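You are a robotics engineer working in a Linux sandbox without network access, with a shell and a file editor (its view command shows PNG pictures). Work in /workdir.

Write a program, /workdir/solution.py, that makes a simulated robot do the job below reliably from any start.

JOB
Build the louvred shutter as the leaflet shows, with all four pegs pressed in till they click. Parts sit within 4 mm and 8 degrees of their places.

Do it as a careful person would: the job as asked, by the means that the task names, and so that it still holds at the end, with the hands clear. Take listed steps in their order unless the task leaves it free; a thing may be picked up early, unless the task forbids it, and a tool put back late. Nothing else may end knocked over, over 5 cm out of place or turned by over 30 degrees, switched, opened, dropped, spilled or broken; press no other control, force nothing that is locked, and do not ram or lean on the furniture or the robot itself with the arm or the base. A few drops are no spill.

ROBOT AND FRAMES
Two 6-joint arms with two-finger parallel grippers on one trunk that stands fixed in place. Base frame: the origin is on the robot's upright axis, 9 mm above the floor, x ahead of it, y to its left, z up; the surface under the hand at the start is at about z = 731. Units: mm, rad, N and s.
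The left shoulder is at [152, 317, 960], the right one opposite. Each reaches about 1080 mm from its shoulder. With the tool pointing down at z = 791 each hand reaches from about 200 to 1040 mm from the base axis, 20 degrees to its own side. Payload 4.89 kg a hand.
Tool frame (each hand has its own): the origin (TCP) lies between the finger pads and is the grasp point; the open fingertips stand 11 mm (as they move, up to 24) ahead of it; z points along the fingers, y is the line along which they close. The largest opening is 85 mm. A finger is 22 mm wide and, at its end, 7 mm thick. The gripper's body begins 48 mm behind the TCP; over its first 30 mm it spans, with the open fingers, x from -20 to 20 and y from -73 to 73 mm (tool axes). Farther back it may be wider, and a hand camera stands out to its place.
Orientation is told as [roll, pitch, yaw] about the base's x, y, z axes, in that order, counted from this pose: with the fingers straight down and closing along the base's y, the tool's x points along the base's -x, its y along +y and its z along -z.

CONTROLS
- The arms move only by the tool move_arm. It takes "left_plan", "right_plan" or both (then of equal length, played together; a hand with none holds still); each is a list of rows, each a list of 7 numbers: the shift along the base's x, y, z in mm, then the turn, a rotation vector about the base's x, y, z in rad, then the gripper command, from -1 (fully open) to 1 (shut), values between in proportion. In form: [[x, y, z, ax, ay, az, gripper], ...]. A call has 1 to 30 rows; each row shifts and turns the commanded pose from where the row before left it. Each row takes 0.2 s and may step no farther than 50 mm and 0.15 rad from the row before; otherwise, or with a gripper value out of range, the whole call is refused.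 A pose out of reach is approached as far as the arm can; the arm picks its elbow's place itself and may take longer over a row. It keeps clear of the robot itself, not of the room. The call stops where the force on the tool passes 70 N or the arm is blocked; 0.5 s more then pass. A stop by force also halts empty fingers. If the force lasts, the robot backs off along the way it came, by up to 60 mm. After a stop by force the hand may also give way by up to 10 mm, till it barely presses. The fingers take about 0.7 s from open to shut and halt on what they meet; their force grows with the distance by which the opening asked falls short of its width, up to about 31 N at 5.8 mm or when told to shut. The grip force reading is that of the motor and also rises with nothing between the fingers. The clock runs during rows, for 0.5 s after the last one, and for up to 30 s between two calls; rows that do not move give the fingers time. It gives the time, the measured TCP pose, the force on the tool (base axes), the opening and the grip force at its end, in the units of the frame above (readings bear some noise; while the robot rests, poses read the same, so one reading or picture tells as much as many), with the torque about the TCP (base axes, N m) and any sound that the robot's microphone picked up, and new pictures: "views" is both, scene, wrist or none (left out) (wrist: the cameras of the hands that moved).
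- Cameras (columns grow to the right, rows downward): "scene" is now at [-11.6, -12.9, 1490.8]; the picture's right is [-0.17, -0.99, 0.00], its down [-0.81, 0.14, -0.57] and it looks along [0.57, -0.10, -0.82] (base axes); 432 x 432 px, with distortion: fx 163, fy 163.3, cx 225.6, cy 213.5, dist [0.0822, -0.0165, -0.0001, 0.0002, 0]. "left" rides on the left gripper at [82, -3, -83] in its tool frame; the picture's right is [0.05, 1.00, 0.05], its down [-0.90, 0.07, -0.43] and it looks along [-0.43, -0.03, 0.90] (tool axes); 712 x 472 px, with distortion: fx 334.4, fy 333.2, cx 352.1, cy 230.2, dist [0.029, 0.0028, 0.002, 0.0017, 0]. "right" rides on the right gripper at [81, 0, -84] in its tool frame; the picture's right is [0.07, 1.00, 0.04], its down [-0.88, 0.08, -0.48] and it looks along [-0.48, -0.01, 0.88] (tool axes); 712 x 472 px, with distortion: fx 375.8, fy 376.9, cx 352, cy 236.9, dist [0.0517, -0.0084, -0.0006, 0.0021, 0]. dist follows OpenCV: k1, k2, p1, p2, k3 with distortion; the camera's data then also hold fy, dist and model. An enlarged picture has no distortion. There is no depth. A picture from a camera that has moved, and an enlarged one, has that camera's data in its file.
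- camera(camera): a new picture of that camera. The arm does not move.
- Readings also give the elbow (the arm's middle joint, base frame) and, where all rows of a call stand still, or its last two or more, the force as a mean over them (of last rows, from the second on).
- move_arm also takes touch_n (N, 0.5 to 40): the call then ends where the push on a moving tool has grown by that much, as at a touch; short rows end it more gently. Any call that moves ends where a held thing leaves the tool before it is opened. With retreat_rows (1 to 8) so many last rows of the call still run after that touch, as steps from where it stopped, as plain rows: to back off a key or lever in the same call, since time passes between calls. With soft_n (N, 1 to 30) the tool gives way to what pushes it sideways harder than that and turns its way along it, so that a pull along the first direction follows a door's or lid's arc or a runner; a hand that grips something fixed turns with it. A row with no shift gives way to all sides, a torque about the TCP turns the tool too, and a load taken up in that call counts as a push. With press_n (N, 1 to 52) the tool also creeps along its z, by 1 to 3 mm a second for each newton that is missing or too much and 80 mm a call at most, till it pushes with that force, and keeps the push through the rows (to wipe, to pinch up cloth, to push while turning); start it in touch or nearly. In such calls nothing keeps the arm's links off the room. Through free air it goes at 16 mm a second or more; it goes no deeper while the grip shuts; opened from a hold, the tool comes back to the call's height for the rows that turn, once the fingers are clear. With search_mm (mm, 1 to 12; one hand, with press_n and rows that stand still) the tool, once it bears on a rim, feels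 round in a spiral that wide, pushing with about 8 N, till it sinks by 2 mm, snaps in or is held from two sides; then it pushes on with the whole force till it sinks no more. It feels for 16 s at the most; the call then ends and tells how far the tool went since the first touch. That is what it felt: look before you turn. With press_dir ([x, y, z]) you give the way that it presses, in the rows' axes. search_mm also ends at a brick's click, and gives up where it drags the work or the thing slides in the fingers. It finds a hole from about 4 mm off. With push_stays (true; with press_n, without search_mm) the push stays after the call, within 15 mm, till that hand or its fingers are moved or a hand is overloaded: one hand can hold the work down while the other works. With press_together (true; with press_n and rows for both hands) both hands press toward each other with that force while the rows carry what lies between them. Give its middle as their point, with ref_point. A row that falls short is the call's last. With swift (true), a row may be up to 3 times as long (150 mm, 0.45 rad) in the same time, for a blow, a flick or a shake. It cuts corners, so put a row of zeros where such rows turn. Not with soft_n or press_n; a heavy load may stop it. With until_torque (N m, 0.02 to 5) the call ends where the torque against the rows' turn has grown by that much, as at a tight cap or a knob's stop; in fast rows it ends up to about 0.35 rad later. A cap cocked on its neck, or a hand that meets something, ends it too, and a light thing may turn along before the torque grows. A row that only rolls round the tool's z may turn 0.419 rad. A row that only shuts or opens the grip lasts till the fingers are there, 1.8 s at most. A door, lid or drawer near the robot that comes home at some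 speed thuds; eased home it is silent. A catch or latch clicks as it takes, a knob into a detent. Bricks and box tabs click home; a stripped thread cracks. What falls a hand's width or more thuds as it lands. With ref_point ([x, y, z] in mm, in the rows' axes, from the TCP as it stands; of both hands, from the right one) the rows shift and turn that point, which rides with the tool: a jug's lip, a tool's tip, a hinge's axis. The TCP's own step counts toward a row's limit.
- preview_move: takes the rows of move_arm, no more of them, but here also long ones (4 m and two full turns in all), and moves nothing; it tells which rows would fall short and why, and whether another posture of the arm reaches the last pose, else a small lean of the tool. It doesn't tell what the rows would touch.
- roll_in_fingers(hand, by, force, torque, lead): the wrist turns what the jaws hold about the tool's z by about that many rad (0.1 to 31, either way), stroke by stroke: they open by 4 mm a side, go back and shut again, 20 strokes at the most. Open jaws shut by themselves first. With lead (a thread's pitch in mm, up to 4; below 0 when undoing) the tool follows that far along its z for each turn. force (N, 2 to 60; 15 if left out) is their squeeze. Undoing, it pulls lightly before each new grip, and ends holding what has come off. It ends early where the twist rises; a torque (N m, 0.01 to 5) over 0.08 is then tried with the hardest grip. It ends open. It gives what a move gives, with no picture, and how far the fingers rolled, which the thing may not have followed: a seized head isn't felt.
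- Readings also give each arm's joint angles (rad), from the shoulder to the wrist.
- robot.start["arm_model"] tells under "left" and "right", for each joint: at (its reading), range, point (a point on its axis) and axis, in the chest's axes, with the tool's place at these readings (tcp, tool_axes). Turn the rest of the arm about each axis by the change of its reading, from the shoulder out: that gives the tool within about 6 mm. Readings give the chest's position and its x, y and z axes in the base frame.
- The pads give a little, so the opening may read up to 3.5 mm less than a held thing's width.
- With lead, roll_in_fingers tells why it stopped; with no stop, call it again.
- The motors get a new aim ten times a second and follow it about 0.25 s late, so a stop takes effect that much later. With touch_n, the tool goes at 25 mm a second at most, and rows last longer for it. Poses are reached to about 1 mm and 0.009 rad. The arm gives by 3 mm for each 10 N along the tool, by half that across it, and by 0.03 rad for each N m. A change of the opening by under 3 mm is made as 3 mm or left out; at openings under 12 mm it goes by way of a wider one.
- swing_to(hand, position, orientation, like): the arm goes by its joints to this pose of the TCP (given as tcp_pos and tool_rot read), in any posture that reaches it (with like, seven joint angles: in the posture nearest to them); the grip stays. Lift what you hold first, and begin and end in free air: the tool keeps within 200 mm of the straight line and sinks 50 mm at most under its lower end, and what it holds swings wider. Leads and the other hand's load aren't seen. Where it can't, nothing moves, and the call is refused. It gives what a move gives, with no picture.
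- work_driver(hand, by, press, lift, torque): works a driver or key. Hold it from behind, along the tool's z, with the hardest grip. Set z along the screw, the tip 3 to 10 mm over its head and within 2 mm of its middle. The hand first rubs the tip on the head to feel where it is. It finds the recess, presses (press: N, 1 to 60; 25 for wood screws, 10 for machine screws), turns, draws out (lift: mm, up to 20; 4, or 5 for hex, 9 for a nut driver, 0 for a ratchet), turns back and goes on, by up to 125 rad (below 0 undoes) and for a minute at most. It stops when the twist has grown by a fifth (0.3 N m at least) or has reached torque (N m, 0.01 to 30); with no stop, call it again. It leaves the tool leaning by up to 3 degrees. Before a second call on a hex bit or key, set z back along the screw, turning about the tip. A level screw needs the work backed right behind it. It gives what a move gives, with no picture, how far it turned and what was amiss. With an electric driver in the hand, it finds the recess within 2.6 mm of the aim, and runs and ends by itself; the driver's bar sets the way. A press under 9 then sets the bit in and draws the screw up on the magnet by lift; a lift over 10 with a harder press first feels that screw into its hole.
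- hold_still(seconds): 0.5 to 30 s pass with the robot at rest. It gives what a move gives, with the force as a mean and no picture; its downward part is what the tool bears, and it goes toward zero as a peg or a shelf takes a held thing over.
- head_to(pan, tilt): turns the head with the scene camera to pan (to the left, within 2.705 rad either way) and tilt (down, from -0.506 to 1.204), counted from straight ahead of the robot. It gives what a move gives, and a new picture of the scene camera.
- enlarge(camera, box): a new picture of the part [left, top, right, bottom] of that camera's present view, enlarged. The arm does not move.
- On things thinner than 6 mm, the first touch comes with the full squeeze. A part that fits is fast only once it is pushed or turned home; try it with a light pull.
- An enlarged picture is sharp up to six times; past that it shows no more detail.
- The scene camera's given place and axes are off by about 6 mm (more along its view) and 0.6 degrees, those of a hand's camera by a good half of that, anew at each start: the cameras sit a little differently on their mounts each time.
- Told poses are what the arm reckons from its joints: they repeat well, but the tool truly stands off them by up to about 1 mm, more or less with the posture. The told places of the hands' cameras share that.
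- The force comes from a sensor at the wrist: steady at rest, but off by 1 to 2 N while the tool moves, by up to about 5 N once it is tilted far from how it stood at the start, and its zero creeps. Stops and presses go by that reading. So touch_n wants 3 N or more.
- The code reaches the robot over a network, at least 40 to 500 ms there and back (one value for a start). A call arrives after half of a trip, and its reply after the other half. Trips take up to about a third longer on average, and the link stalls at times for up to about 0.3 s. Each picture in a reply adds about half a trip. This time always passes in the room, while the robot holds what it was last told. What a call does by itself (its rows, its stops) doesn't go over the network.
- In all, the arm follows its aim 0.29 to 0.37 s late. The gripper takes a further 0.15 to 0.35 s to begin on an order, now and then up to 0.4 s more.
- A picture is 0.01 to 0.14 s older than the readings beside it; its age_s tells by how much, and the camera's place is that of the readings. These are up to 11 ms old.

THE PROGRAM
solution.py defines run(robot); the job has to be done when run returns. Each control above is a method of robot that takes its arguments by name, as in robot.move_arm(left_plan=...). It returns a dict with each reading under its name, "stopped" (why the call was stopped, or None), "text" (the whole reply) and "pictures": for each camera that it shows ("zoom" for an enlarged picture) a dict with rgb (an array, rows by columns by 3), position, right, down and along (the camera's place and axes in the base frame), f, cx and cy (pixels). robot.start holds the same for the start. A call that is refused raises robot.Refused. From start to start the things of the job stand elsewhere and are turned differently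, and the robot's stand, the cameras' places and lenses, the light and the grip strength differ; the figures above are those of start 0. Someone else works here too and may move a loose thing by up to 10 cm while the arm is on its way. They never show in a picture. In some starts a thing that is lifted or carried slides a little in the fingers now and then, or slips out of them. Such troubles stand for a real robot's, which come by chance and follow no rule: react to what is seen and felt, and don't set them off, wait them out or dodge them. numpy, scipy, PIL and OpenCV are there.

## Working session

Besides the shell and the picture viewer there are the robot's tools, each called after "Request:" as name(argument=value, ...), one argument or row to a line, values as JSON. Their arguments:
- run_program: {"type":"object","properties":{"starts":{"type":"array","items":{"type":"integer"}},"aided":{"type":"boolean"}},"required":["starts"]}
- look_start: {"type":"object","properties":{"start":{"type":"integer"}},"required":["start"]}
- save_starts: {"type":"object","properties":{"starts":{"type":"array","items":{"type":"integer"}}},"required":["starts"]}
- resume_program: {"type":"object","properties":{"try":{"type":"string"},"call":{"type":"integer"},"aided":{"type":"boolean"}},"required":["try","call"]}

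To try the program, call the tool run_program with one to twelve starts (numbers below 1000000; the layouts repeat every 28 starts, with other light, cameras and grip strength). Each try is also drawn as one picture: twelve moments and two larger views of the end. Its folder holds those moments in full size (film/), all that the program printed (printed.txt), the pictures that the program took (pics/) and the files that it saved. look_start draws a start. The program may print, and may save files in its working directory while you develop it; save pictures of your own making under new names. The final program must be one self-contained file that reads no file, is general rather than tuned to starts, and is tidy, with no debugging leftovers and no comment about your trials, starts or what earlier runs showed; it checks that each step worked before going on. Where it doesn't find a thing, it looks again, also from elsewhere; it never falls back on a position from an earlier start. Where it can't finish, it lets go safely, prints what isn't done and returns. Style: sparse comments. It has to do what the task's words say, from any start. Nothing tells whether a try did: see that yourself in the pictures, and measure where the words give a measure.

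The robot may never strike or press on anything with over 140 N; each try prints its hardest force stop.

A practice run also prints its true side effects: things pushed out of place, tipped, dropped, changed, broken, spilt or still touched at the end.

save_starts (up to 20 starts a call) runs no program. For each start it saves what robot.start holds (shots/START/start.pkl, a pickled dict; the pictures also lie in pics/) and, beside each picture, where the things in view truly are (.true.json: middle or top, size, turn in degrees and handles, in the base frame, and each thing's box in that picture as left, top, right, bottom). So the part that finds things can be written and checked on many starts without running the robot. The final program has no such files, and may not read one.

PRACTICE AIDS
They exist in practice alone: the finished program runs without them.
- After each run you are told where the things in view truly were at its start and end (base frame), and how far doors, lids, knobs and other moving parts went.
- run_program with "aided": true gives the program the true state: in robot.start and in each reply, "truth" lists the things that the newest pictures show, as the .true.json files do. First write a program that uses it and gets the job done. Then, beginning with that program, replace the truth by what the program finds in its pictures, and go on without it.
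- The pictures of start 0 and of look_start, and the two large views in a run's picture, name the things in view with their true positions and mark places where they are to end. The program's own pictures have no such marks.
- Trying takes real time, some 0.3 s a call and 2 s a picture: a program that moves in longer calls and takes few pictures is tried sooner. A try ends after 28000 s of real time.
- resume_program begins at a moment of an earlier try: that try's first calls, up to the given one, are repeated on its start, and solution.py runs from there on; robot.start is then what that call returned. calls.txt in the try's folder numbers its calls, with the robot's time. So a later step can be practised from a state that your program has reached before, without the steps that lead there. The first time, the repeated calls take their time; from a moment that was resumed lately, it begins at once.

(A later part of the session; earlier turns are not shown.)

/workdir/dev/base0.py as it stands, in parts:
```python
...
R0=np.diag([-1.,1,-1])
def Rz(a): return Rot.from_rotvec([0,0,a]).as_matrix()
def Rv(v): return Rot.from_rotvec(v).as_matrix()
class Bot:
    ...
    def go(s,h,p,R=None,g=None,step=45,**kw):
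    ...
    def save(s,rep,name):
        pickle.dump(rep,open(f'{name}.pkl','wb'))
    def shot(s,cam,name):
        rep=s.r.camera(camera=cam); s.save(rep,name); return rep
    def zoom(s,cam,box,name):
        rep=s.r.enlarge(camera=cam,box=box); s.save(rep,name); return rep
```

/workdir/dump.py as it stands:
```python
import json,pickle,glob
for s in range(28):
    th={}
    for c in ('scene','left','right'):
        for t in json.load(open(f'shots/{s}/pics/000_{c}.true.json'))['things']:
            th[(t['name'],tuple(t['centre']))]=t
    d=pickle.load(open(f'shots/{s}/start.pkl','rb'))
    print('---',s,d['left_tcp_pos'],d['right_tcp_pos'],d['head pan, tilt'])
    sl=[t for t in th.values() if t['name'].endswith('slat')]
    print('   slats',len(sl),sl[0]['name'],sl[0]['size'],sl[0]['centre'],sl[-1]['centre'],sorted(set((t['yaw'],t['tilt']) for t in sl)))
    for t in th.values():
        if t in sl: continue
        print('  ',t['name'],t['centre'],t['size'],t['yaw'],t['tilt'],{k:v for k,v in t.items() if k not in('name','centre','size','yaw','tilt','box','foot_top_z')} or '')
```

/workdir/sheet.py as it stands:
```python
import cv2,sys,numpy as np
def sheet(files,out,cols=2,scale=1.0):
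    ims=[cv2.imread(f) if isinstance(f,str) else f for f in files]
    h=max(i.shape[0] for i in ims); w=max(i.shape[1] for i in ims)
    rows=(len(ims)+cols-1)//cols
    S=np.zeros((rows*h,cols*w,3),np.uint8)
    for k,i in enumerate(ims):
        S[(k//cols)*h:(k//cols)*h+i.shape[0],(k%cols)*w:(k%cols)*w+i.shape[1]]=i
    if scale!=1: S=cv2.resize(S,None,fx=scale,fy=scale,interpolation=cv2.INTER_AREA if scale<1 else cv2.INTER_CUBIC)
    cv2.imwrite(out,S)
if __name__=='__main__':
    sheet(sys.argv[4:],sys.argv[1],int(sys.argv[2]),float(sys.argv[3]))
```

View /workdir/runs/004_start0/film.png

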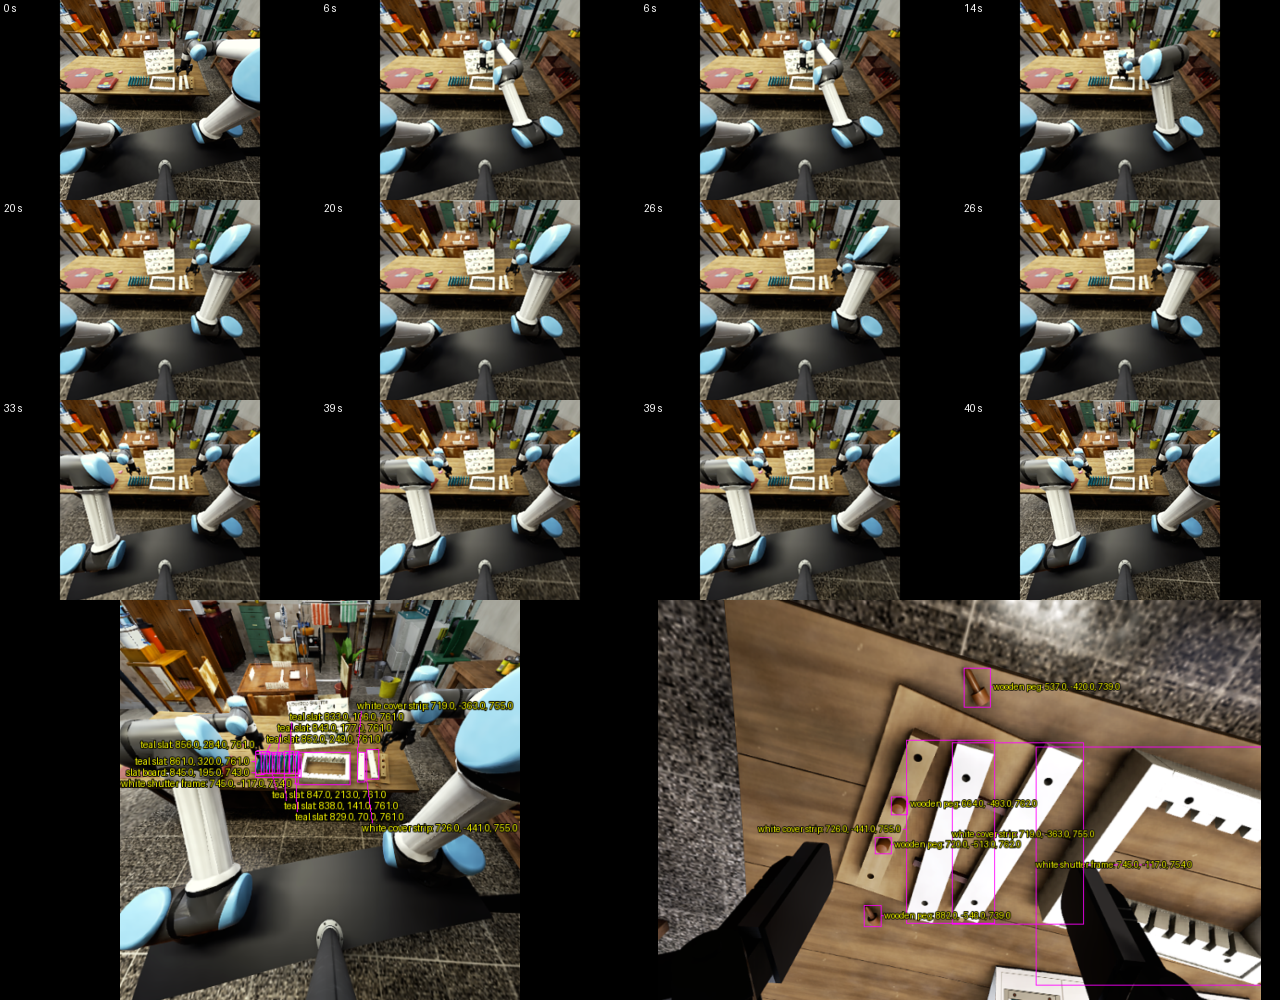

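```bash
cd /workdir && python3 -c "
import cv2
from sheet import sheet
P='runs/004_start0/pics/'
ims=[cv2.imread(P+f)[::-1,::-1].copy() for f in ('002_right.png','005_right.png','007_zoom.png','006_zoom.png')]+[cv2.resize(cv2.imread(P+'035_zoom.png'),None,fx=1.3,fy=1.3)]
sheet(ims,'v/a.png',2)
"
```

```text
(no output)
```

View /workdir/v/a.png

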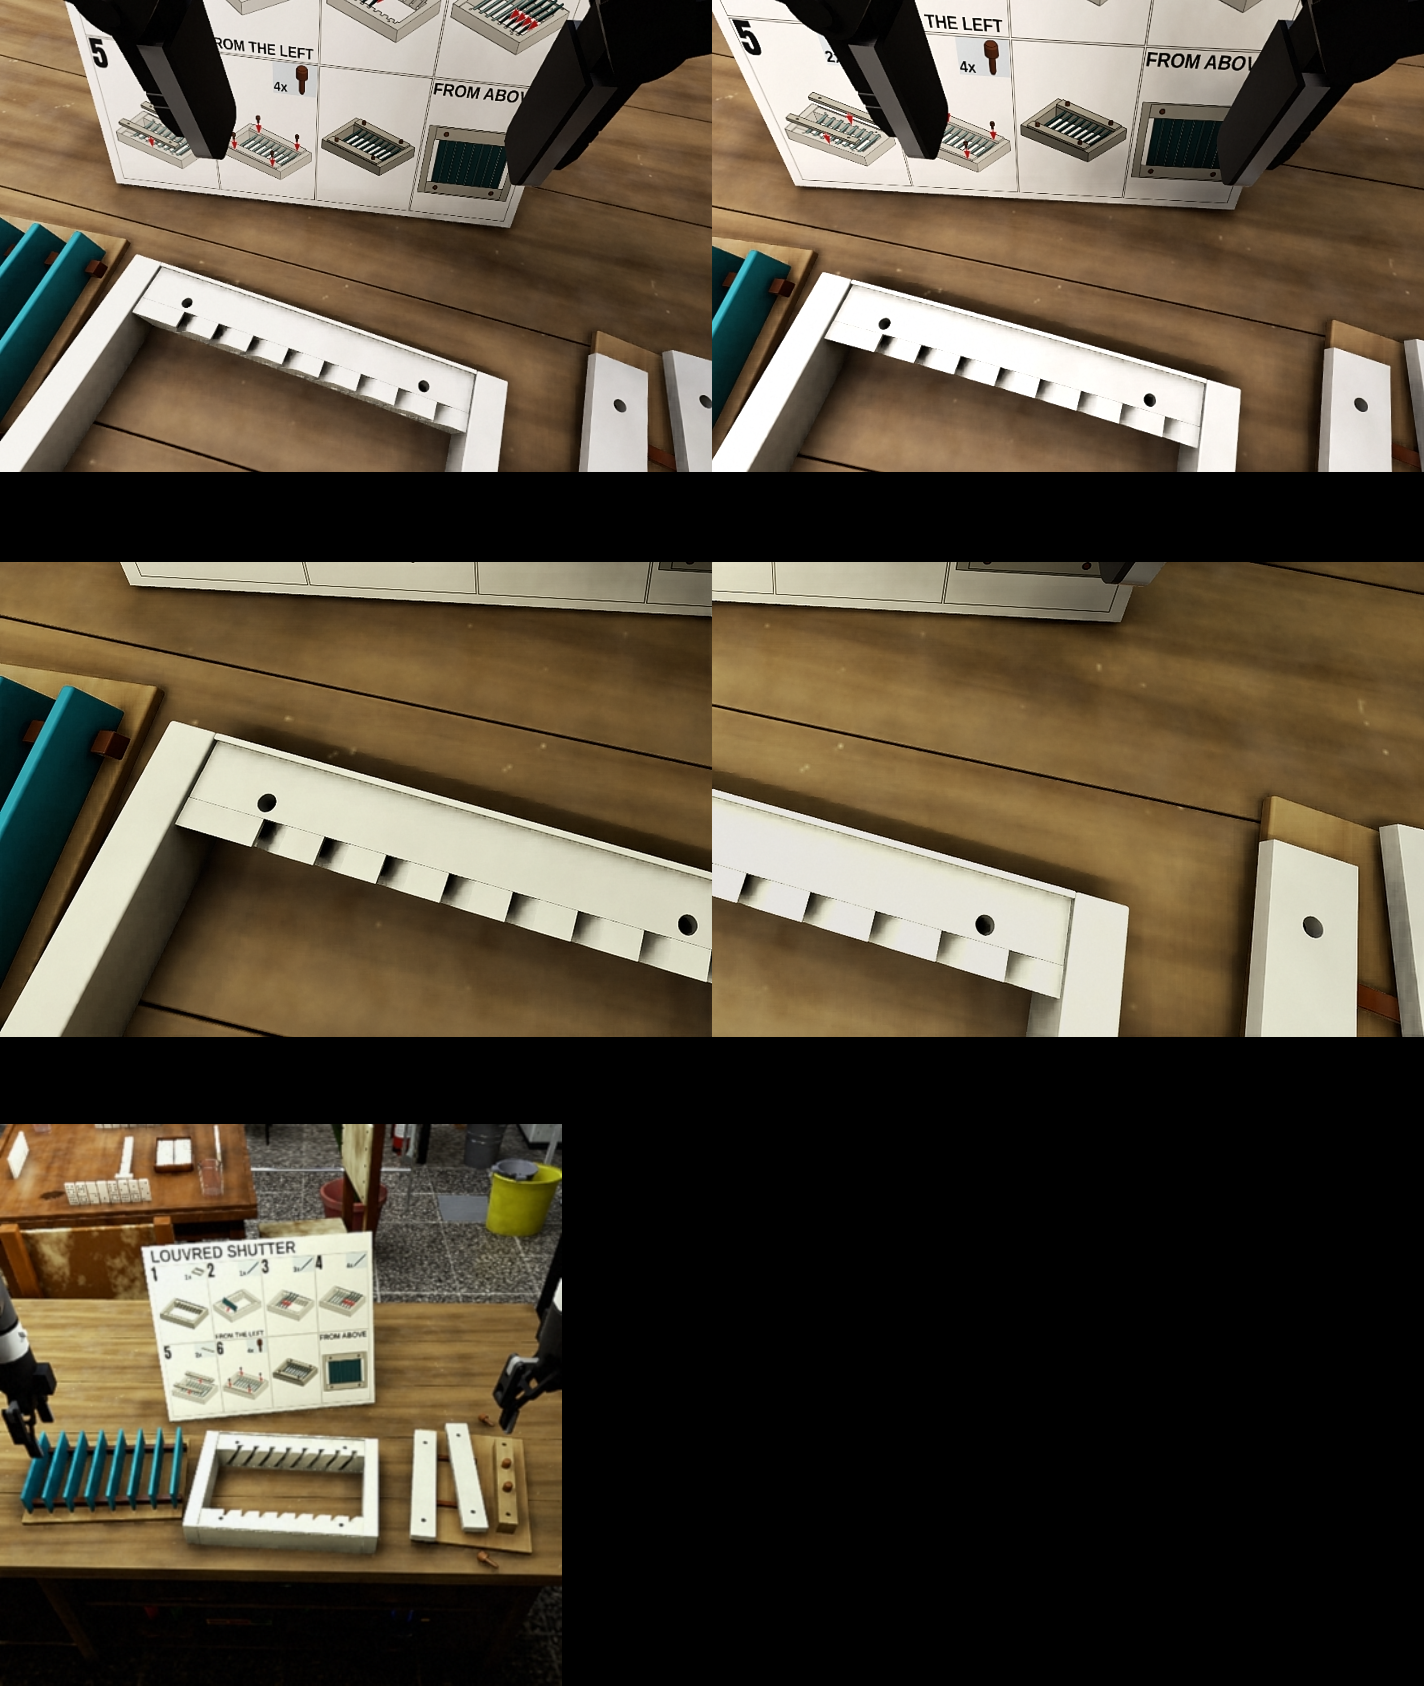

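```bash
cd /workdir && python3 -c "
import cv2
from sheet import sheet
P='runs/004_start0/pics/'
ims=[cv2.imread(P+f)[::-1,::-1].copy() for f in ('010_right.png','012_right.png','015_right.png','017_right.png','022_right.png','025_right.png','031_left.png','034_left.png')]
sheet(ims,'v/a.png',2)
"
```

```text
(no output)
```

View /workdir/v/a.png

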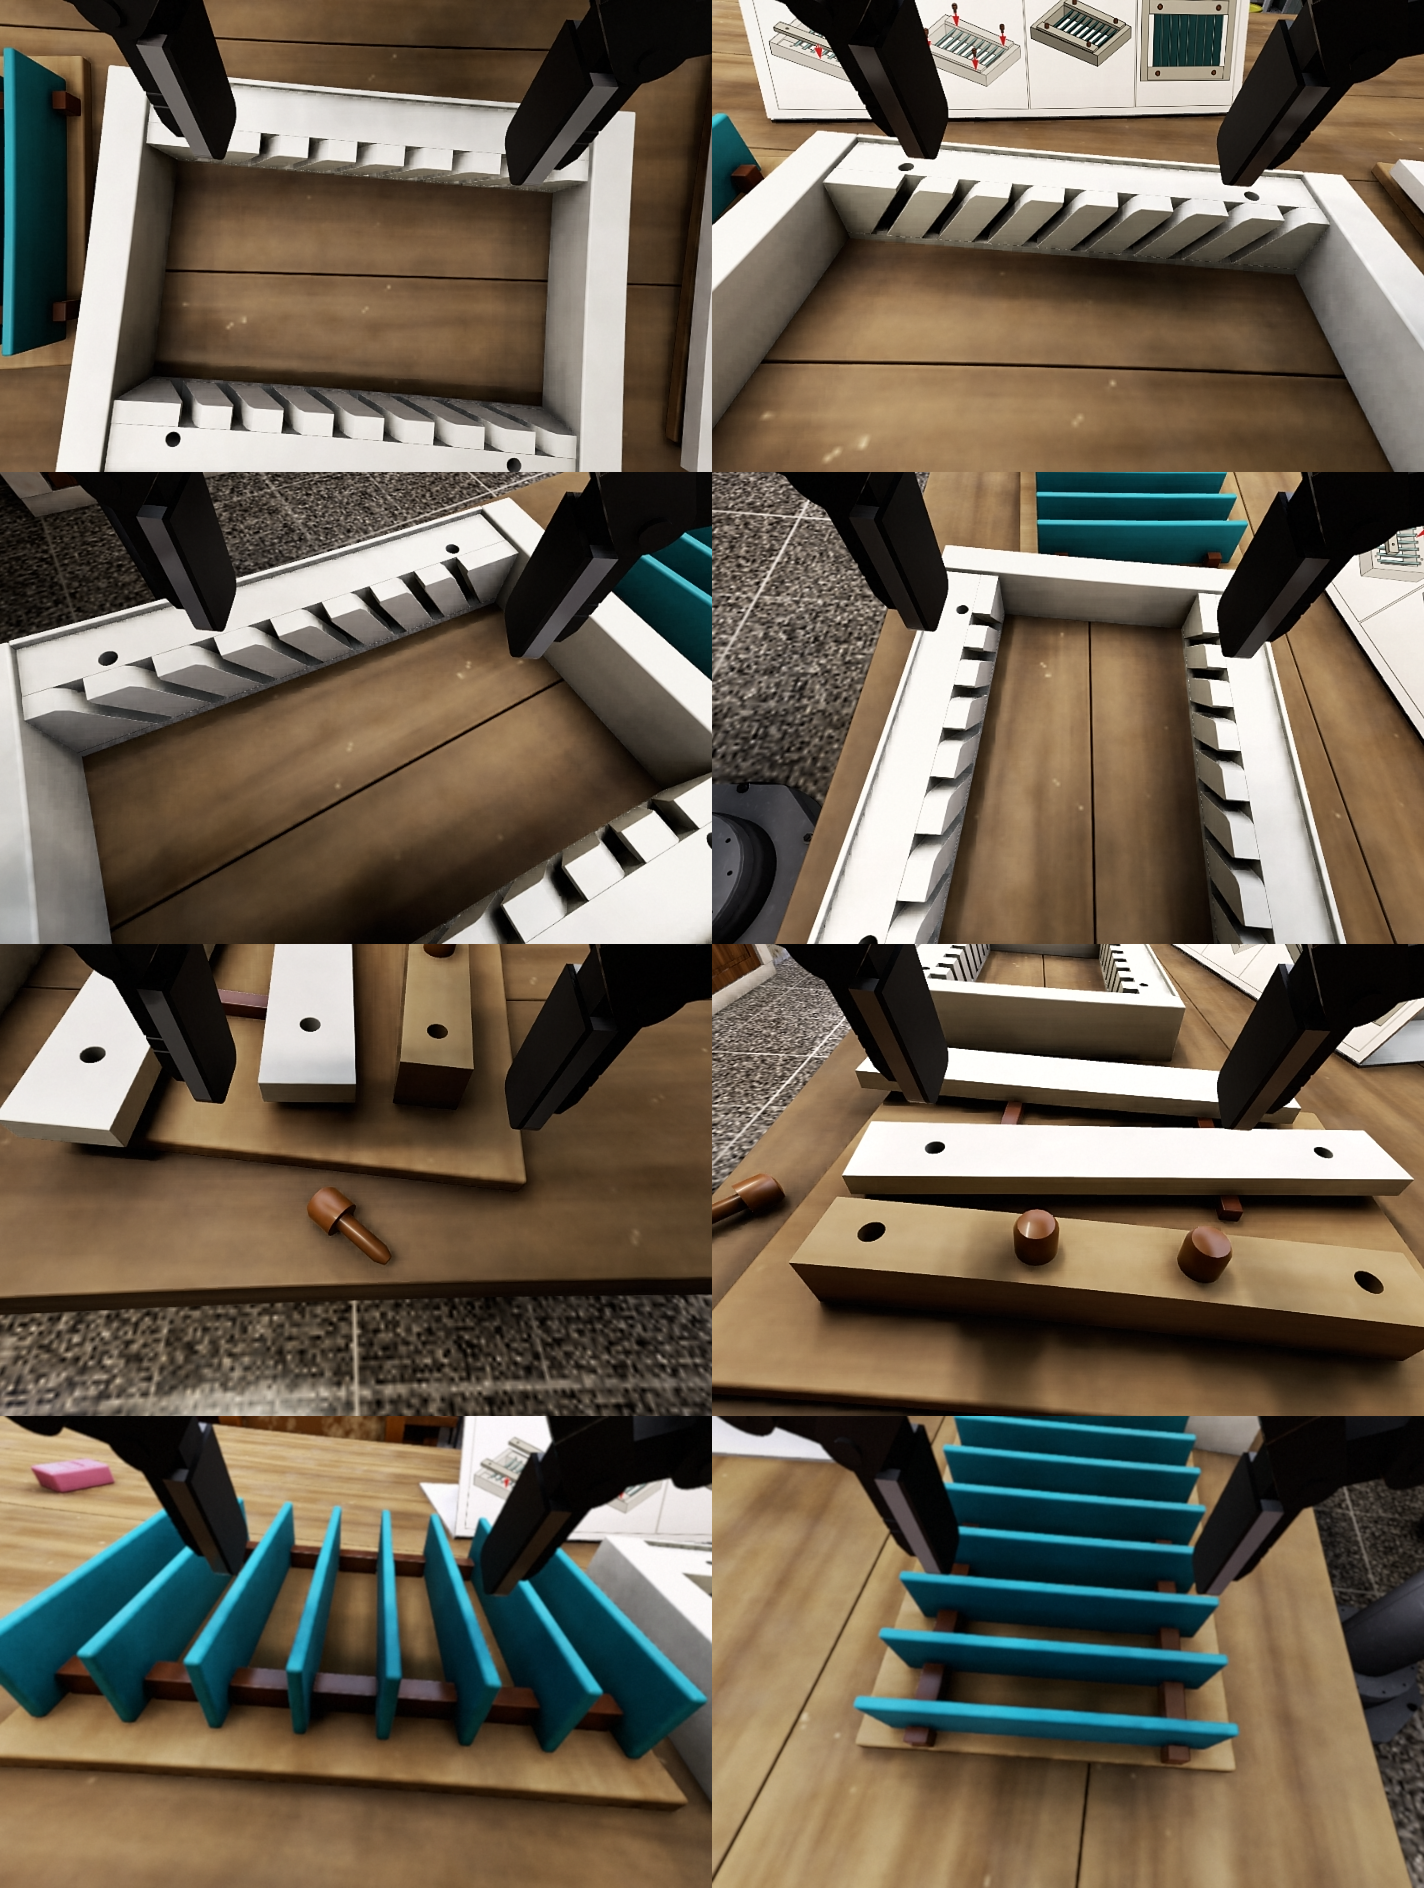

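```bash
cd /workdir && cat > dev/ex2.py <<'E'
def proj(pic,P):
    d=np.array(P,float)-pic['position']
    x=d@pic['right']/(d@pic['along']); y=d@pic['down']/(d@pic['along'])
    k=pic.get('dist',[0,0]); r2=x*x+y*y; s=1+k[0]*r2+k[1]*r2*r2
    return pic['cx']+pic['f']*x*s, pic['cy']+pic.get('fy',pic['f'])*y*s
def run(robot):
    b=Bot(robot)
    fr=[t for t in robot.start['truth'] if 'frame' in t['name']][0]
    c=np.array(fr['centre'])
    b.go('left',[350,620,1050],R0); b.go('right',[350,-620,1050],R0)
    rep=robot.head_to(pan=float(np.arctan2(c[1],c[0])),tilt=0.7); b.save(rep,'head')
    pic=rep['pictures']['scene']
    u,v=proj(pic,c*[1.35,1.35,1]+[0,0,70])
    b.zoom('scene',[u-40,v-40,u+40,v+40],'leaf')
    u,v=proj(pic,c)
    b.zoom('scene',[u-36,v-36,u+36,v+36],'fr')
    b.zoom('scene',[u-110,v-45,u-20,v+45],'l')
    b.zoom('scene',[u+20,v-45,u+110,v+45],'r')
E
cat dev/base0.py dev/ex2.py | sed 's/^        print(.go.*$//' > solution.py
```

```text
(no output)
```

Request:
run_program(
  starts=[0,2,7,11],
  aided=true,
)

```text
start 0: the program ran to its end; ended at 7 s after 7 calls; force stops 0; side effects: none; picture: runs/005_start0/film.png
truly, at the start (base frame, mm): white shutter frame middle [745.0, -117.0, 754.0], turned -104.0 degrees; teal slat middle [861.0, 320.0, 761.0], turned 83.0 degrees; teal slat middle [856.0, 284.0, 761.0], turned 83.0 degrees; teal slat middle [852.0, 249.0, 761.0], turned 83.0 degrees; teal slat middle [847.0, 213.0, 761.0], turned 83.0 degrees; teal slat middle [843.0, 177.0, 761.0], turned 83.0 degrees; teal slat middle [838.0, 141.0, 761.0], turned 83.0 degrees; teal slat middle [833.0, 106.0, 761.0], turned 83.0 degrees; teal slat middle [829.0, 70.0, 761.0], turned 83.0 degrees; white cover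 strip middle [719.0, -363.0, 755.0], turned 162.0 degrees; white cover strip middle [726.0, -441.0, 755.0], turned 168.0 degrees; wooden peg middle [664.0, -493.0, 762.0], turned -67.0 degrees; wooden peg middle [720.0, -513.0, 762.0], turned 133.0 degrees; wooden peg middle [537.0, -420.0, 739.0], turned 125.0 degrees; peg board middle [710.0, -451.0, 749.0], turned -109.0 degrees
truly, at the end (base frame, mm): white shutter frame middle [745.0, -117.0, 754.0], turned -104.0 degrees; teal slat middle [861.0, 320.0, 761.0], turned 83.0 degrees; teal slat middle [856.0, 284.0, 761.0], turned 83.0 degrees; teal slat middle [852.0, 249.0, 761.0], turned 83.0 degrees; teal slat middle [847.0, 213.0, 761.0], turned 83.0 degrees; teal slat middle [843.0, 177.0, 761.0], turned 83.0 degrees; teal slat middle [838.0, 141.0, 761.0], turned 83.0 degrees; teal slat middle [833.0, 106.0, 761.0], turned 83.0 degrees; teal slat middle [829.0, 70.0, 761.0], turned 83.0 degrees; white cover strip middle [719.0, -363.0, 755.0], turned 162.0 degrees; white cover strip middle [726.0, -441.0, 755.0], turned 168.0 degrees; wooden peg middle [882.0, -546.0, 739.0], turned -158.0 degrees; wooden peg middle [664.0, -493.0, 762.0], turned -67.0 degrees; wooden peg middle [720.0, -513.0, 762.0], turned 133.0 degrees; wooden peg middle [537.0, -420.0, 739.0], turned 125.0 degrees

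start 2: the program ran to its end; ended at 8 s after 7 calls; force stops 0; side effects: none; picture: runs/005_start2/film.png
truly, at the start (base frame, mm): white shutter frame middle [844.0, -66.0, 768.0], turned -99.0 degrees; teal slat middle [694.0, -328.0, 775.0], turned 166.0 degrees; teal slat middle [729.0, -337.0, 775.0], turned 166.0 degrees; teal slat middle [764.0, -346.0, 775.0], turned 166.0 degrees; teal slat middle [799.0, -355.0, 775.0], turned 166.0 degrees; teal slat middle [834.0, -364.0, 775.0], turned 166.0 degrees; teal slat middle [868.0, -373.0, 775.0], turned 166.0 degrees; teal slat middle [903.0, -382.0, 775.0], turned 166.0 degrees; teal slat middle [938.0, -391.0, 775.0], turned 166.0 degrees; white cover strip middle [1001.0, 226.0, 769.0], turned 72.0 degrees; white cover strip middle [930.0, 269.0, 769.0], turned 74.0 degrees; wooden peg middle [837.0, 319.0, 763.0], turned 153.0 degrees; wooden peg middle [878.0, 316.0, 776.0], turned 144.0 degrees; wooden peg middle [861.0, 259.0, 776.0], turned 30.0 degrees
truly, at the end (base frame, mm): white shutter frame middle [844.0, -66.0, 768.0], turned -99.0 degrees; teal slat middle [694.0, -328.0, 775.0], turned 166.0 degrees; teal slat middle [729.0, -337.0, 775.0], turned 166.0 degrees; teal slat middle [764.0, -346.0, 775.0], turned 166.0 degrees; teal slat middle [799.0, -355.0, 775.0], turned 166.0 degrees; teal slat middle [834.0, -364.0, 775.0], turned 166.0 degrees; teal slat middle [868.0, -373.0, 775.0], turned 166.0 degrees; teal slat middle [903.0, -382.0, 775.0], turned 166.0 degrees; teal slat middle [938.0, -391.0, 775.0], turned 166.0 degrees; white cover strip middle [1001.0, 226.0, 769.0], turned 72.0 degrees; white cover strip middle [930.0, 269.0, 769.0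], turned 74.0 degrees; wooden peg middle [837.0, 319.0, 763.0], turned 153.0 degrees; wooden peg middle [878.0, 316.0, 776.0], turned 144.0 degrees; wooden peg middle [861.0, 259.0, 776.0], turned 30.0 degrees; wooden peg middle [765.0, -447.0, 763.0], turned -142.0 degrees

start 7: the program ran to its end; ended at 10 s after 7 calls; force stops 0; side effects: none; picture: runs/005_start7/film.png
truly, at the start (base frame, mm): white shutter frame middle [830.0, -34.0, 765.0], turned -169.0 degrees; teal slat middle [742.0, 445.0, 772.0], turned 100.0 degrees; teal slat middle [748.0, 409.0, 772.0], turned 100.0 degrees; teal slat middle [755.0, 374.0, 772.0], turned 100.0 degrees; teal slat middle [761.0, 338.0, 772.0], turned 100.0 degrees; teal slat middle [768.0, 303.0, 772.0], turned 100.0 degrees; teal slat middle [764.0, 265.0, 772.0], turned 100.0 degrees; teal slat middle [781.0, 232.0, 772.0], turned 100.0 degrees; teal slat middle [787.0, 197.0, 772.0], turned 100.0 degrees; white cover strip middle [874.0, -245.0, 766.0], turned -159.0 degrees; white cover strip middle [890.0, -327.0, 766.0], turned 17.0 degrees; wooden peg middle [799.0, -499.0, 750.0], turned -174.0 degrees; wooden peg middle [907.0, -386.0, 774.0], turned -10.0 degrees; wooden peg middle [961.0, -362.0, 774.0], turned -49.0 degrees; wooden peg middle [739.0, -227.0, 750.0], turned -87.0 degrees; peg board middle [911.0, -324.0, 760.0], turned -66.0 degrees
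truly, at the end (base frame, mm): white shutter frame middle [830.0, -34.0, 765.0], turned -169.0 degrees; teal slat middle [742.0, 445.0, 772.0], turned 100.0 degrees; teal slat middle [748.0, 409.0, 772.0], turned 100.0 degrees; teal slat middle [755.0, 374.0, 772.0], turned 100.0 degrees; teal slat middle [761.0, 338.0, 772.0], turned 100.0 degrees; teal slat middle [768.0, 303.0, 772.0], turned 100.0 degrees; teal slat middle [764.0, 265.0, 772.0], turned 100.0 degrees; teal slat middle [781.0, 232.0, 772.0], turned 100.0 degrees; teal slat middle [787.0, 197.0, 772.0], turned 100.0 degrees; white cover strip middle [874.0, -245.0, 766.0], turned -159.0 degrees; white cover strip middle [890.0, -327.0, 766.0], turned 17.0 degrees; wooden peg middle [799.0, -499.0, 750.0], turned -174.0 degrees; wooden peg middle [907.0, -386.0, 774.0], turned -10.0 degrees; wooden peg middle [961.0, -362.0, 774.0], turned -49.0 degrees; wooden peg middle [739.0, -227.0, 750.0], turned -87.0 degrees; folded red t-shirt middle [627.0, 697.0, 773.0], turned -75.0 degrees

start 11: the program ran to its end; ended at 9 s after 7 calls; force stops 0; side effects: none; picture: runs/005_start11/film.png
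truly, at the start (base frame, mm): white shutter frame middle [741.0, 91.0, 759.0], turned 94.0 degrees; teal slat middle [655.0, 554.0, 766.0], turned 117.0 degrees; teal slat middle [671.0, 522.0, 766.0], turned 117.0 degrees; teal slat middle [688.0, 490.0, 766.0], turned 117.0 degrees; teal slat middle [704.0, 458.0, 766.0], turned 117.0 degrees; teal slat middle [721.0, 426.0, 766.0], turned 117.0 degrees; teal slat middle [737.0, 394.0, 766.0], turned 117.0 degrees; teal slat middle [754.0, 362.0, 766.0], turned 117.0 degrees; teal slat middle [770.0, 329.0, 766.0], turned 117.0 degrees; white cover strip middle [831.0, -111.0, 760.0], turned -168.0 degrees; white cover strip middle [840.0, -191.0, 760.0], turned 6.0 degrees; wooden peg middle [726.0, -341.0, 744.0], turned -174.0 degrees; wooden peg middle [814.0, -256.0, 768.0], turned -125.0 degrees; wooden peg middle [874.0, -252.0, 768.0], turned -92.0 degrees; wooden peg middle [995.0, -228.0, 748.0], turned -12.0 degrees; slat board middle [713.0, 442.0, 748.0], turned -63.0 degrees
truly, at the end (base frame, mm): white shutter frame middle [741.0, 91.0, 759.0], turned 94.0 degrees; teal slat middle [655.0, 554.0, 766.0], turned 117.0 degrees; teal slat middle [671.0, 522.0, 766.0], turned 117.0 degrees; teal slat middle [688.0, 490.0, 766.0], turned 117.0 degrees; teal slat middle [704.0, 458.0, 766.0], turned 117.0 degrees; teal slat middle [721.0, 426.0, 766.0], turned 117.0 degrees; teal slat middle [737.0, 394.0, 766.0], turned 117.0 degrees; teal slat middle [754.0, 362.0, 766.0], turned 117.0 degrees; teal slat middle [770.0, 329.0, 766.0], turned 117.0 degrees; white cover strip middle [831.0, -111.0, 760.0], turned -168.0 degrees; white cover strip middle [840.0, -191.0, 760.0], turned 6.0 degrees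; wooden peg middle [726.0, -341.0, 744.0], turned -174.0 degrees; wooden peg middle [814.0, -256.0, 768.0], turned -125.0 degrees; wooden peg middle [874.0, -252.0, 768.0], turned -92.0 degrees; wooden peg middle [995.0, -228.0, 748.0], turned -12.0 degrees; folded red t-shirt middle [606.0, 828.0, 768.0], turned -79.0 degrees
```

```bash
cd /workdir && python3 -c "
import cv2,pickle
from sheet import sheet
def L(s,n,k=1): 
    i=pickle.load(open(f'runs/005_start{s}/{n}.pkl','rb'))['pictures']['zoom']['rgb'][:,:,::-1].copy()
    return cv2.resize(i,None,fx=k,fy=k,interpolation=cv2.INTER_CUBIC)
sheet([L(s,'leaf',1.7) for s in (0,2,7,11)],'v/a.png',2)
sheet([L(s,n) for s in (0,2,7,11) for n in ('l','fr','r')],'v/b.png',3)
"
```

```text
(no output)
```

View /workdir/v/a.png

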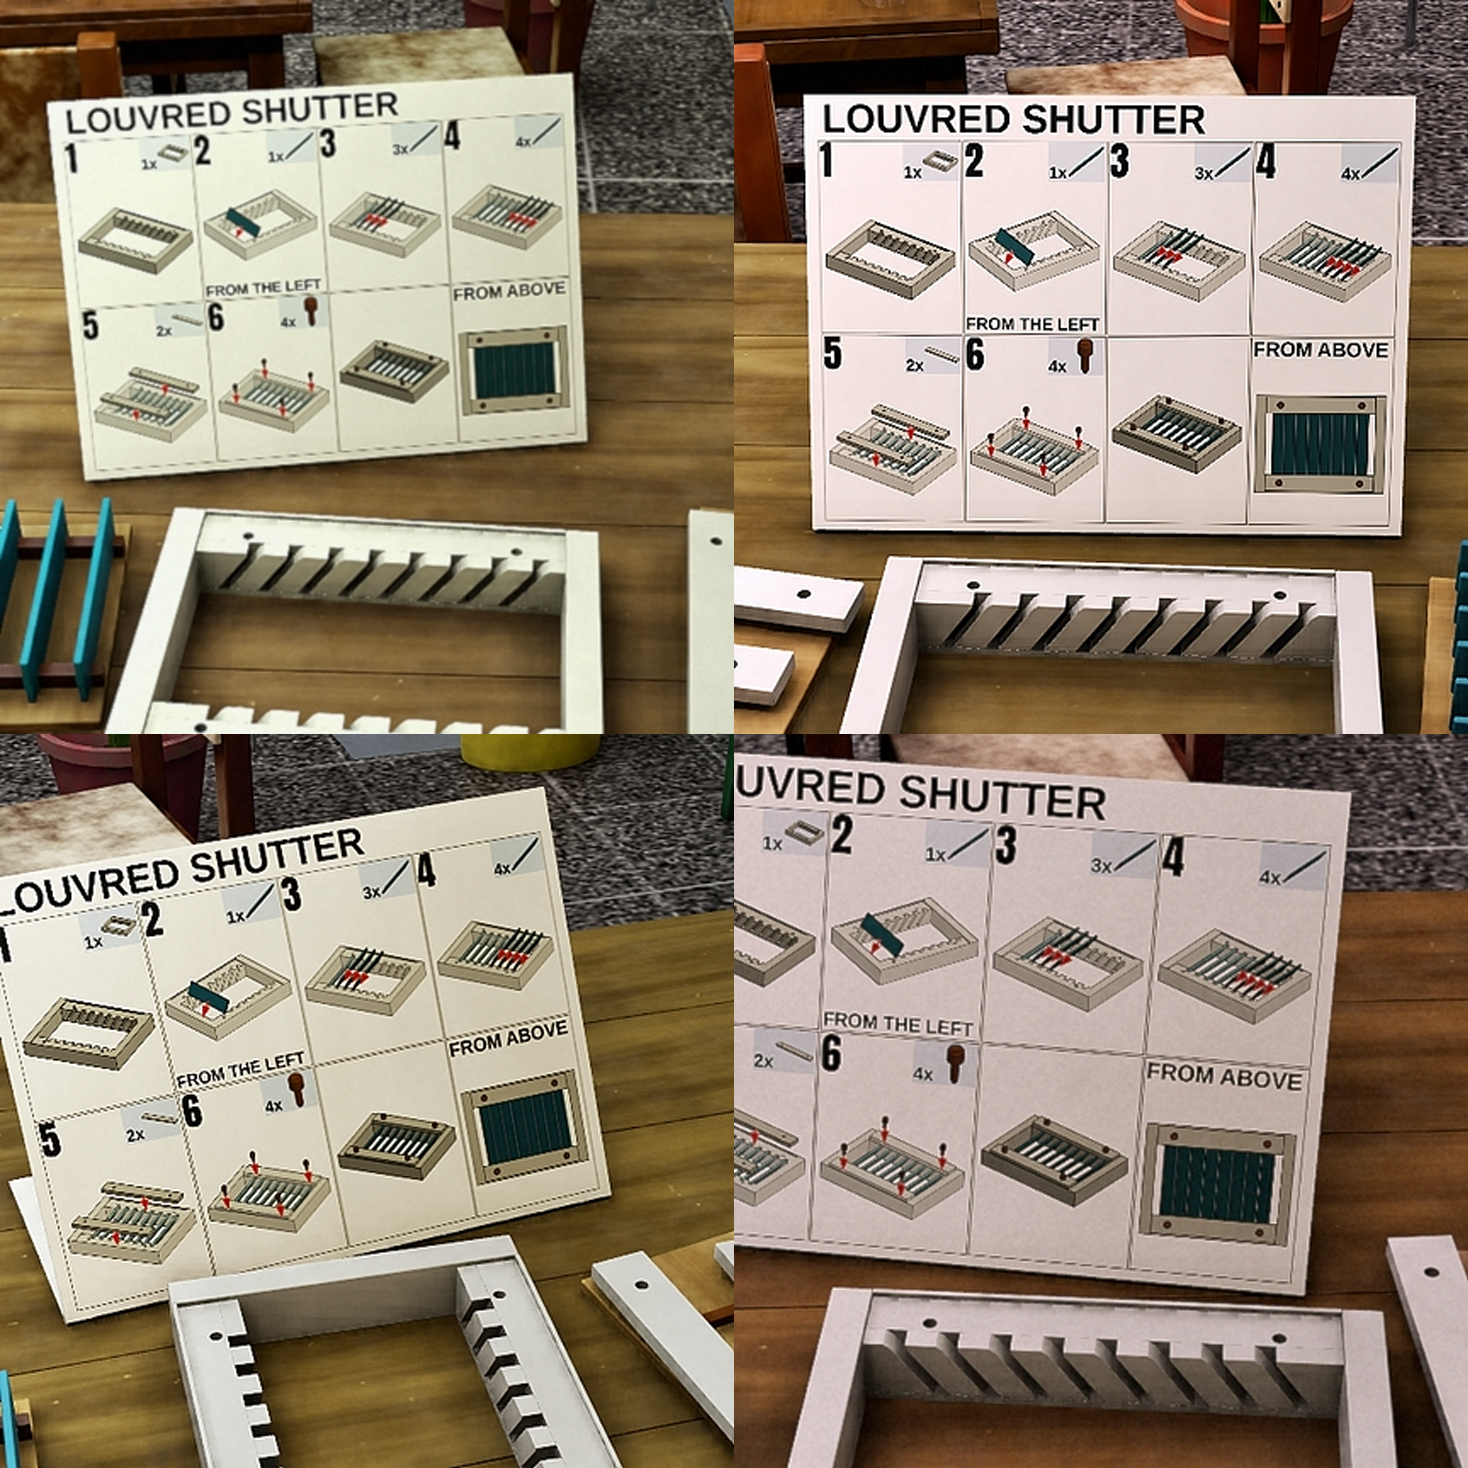

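View /workdir/v/b.png

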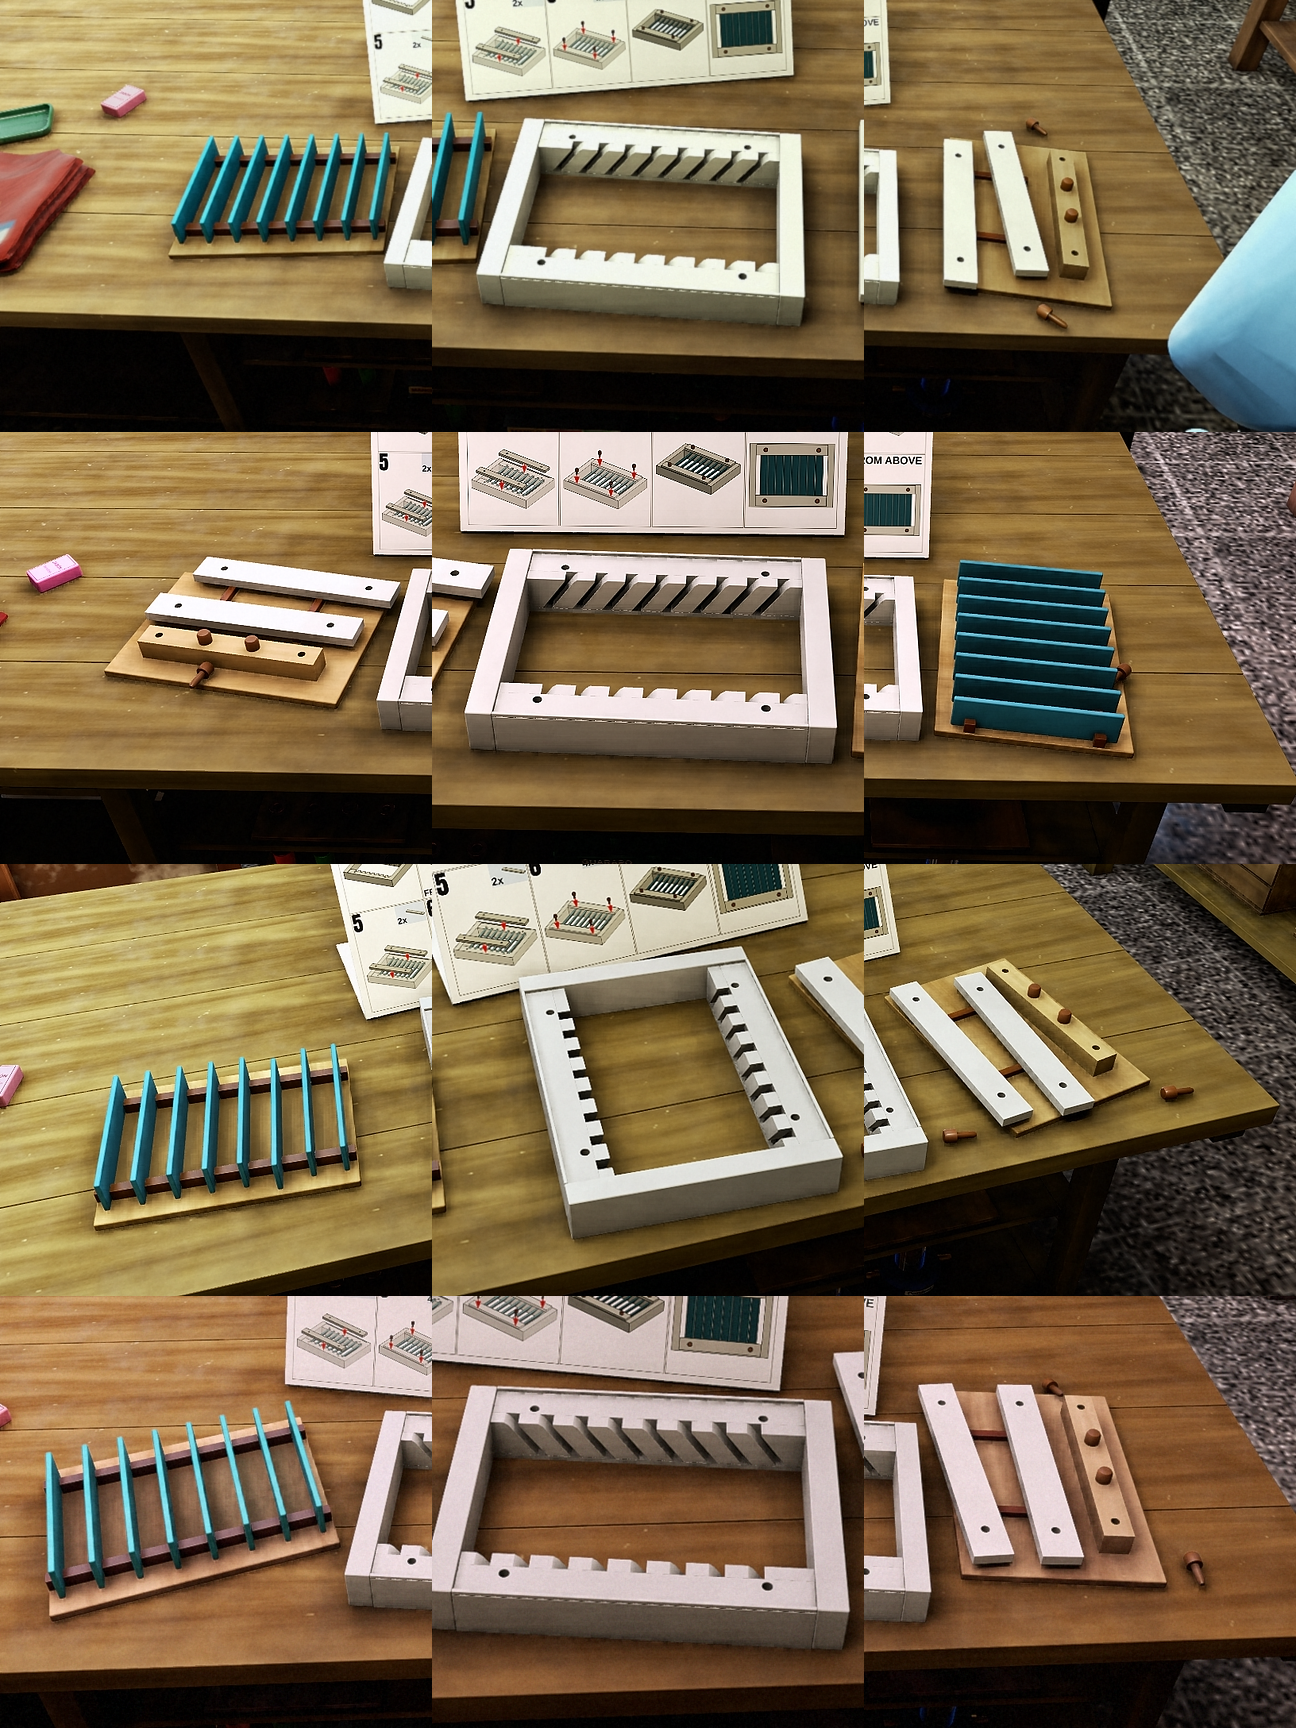

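```bash
cd /workdir
cat > dev/meas.py <<'E'
import numpy as np, pickle, cv2
from scipy.spatial.transform import Rotation as Rot
from scipy.optimize import least_squares
class Cam:
    def __init__(s,pic):
        s.rgb=pic['rgb']; s.p0=np.array(pic['position'],float)
        M=np.stack([pic['right'],pic['down'],pic['along']],1); U,_,V=np.linalg.svd(M); s.R0=U@V
        s.f=np.array([pic['f'],pic.get('fy',pic['f'])]); s.c=np.array([pic['cx'],pic['cy']]); s.k=np.array(pic.get('dist',np.zeros(5)),float)
        s.fix(np.zeros(6))
    def fix(s,m): s.p=s.p0+s.R0@m[:3]; s.R=s.R0@Rot.from_rotvec(m[3:6]).as_matrix()
    def proj(s,P):
        q=(np.asarray(P,float)-s.p)@s.R; x=q[...,0]/q[...,2]; y=q[...,1]/q[...,2]; k=s.k
        r=x*x+y*y; a=1+k[0]*r+k[1]*r*r
        return np.stack([x*a+2*k[2]*x*y+k[3]*(r+2*x*x),y*a+k[2]*(r+2*y*y)+2*k[3]*x*y],-1)*s.f+s.c
def load(run,n):
    return Cam(list(pickle.load(open(f'{run}/{n}.pkl','rb'))['pictures'].values())[0])
def rect(c,o,ex,ey,xr,yr,res):
    X,Y=np.meshgrid(np.arange(xr[0],xr[1],res),np.arange(yr[0],yr[1],res))
    uv=c.proj(o+X[...,None]*ex+Y[...,None]*ey).astype(np.float32)
    return cv2.remap(c.rgb,uv[...,0],uv[...,1],cv2.INTER_CUBIC)
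def hole(c,P):
    im=rect(c,P,np.array([1,0,0]),np.array([0,1,0]),(-14,14),(-14,14),0.2).astype(float).mean(2)
    if np.percentile(im,5)==0 and im[0].min()==0: return
    hi=np.median(im)
    if hi<150: return
    n,l,st,ce=cv2.connectedComponentsWithStats((im<hi*0.7).astype(np.uint8))
    for i in range(1,n):
        a=st[i,4]*0.04
        if 35<a<80 and abs(st[i,2]-st[i,3])<6 and st[i,4]>0.7*st[i,2]*st[i,3]:
            return c.proj(P+np.array([*(ce[i]*0.2-14),0])),2*np.sqrt(a/np.pi)
E
cat > dev/ex3.py <<'E'
def run(robot):
    b=Bot(robot)
    fr=[t for t in robot.start['truth'] if 'frame' in t['name']][0]
    c=np.array(fr['centre']); c[2]-=23; F=Rz(np.radians(fr['yaw']))
    h='right'
    b.go('left',[350,620,1050],R0)
    k=0
    def view(tgt,yaw,pitch,roll,d,zs=()):
        nonlocal k
        R=Rz(yaw)@Rv([0,pitch,0])@Rv([roll,0,0])@R0
        cam=c+F@np.array(tgt,float)-d*R@np.array([-.48,0,.88])
        b.go(h,cam-R@np.array([81,0,-84.]),R); b.shot(h,f'v{k}')
        for j,z in enumerate(zs): b.zoom(h,z,f'v{k}z{j}')
        k+=1
    Z=[[266,150,446,270]]
    for yaw,pitch,roll,d in [(0,0,0,330),(-.25,-.4,0,300),(-.25,0.1,0.5,300),(-.25,-.2,-.4,300),(-1.3,0,0,320),(0.7,0,0,300),(1.3,0,0,330),(1.3,.3,0,300),(2.3,0,0,300),(2.9,0,0,300),(1.3,0,0,300)]:
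        view([0,0,40],yaw,pitch,roll,d)
    view([0,80,25],-.25,-.45,0,200,Z)
    view([-100,80,25],-.25,-.45,0,200,Z)
    view([110,80,25],-.25,-.45,0,200,Z)
    view([120,-95,40],-.25,.45,0,190,Z)
    view([-120,-95,40],-.25,.45,0,190,Z)
    view([100,-85,40],1.32,-.28,0,190,Z)
    view([-120,-100,40],1.32,-.28,0,190,Z)
    b.go(h,[600,-400,950],R0)
    c=np.array([537,-420,739.]); F=np.eye(3)
    view([0,0,0],0,.45,0,150,[[266,170,446,290]])
    view([0,0,0],-.9,-.4,0,170,[[266,170,446,290]])
    b.go(h,[745,-117,900],R0)
    for g in (-1,-.5,0,.5,.8,1):
        b.last=robot.move_arm(right_plan=[[0,0,0,0,0,0,g]]); b.shot(h,f'g{g}'); print(g,b.last['right_opening'],b.last['right_finger_force'],b.last['clock'])
    b.go(h,[745,-117,790],Rz(-.25)@R0,g=1)
    for g in (1,.8,.5,0,-.5,-1):
        b.go(h,[745,-117,765],g=g)
        robot.hold_still(seconds=1)
        r=b.go(h,[745,-117,725],step=2,touch_n=4)
        print(g,r['right_opening'],r['right_tcp_pos'],r['right_contact_force'],r['stopped'],r['clock'])
        r=robot.move_arm(right_plan=[[0,0,0,0,0,0,g]]*2);print('  ',r['right_tcp_pos'],r['right_contact_force'])
        r=b.last=robot.move_arm(right_plan=[[0,0,20,0,0,0,g]]);print('  ',r['right_tcp_pos'],r['right_contact_force'])
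    print(r.keys())
    b.go(h,[745,-117,900])
E
cat dev/base0.py dev/ex3.py | sed 's/^        print(.go.*$/        if np.linalg.norm(p1-p)>3: print("short",p,p1)/' > solution.py
```

```text
(no output)
```

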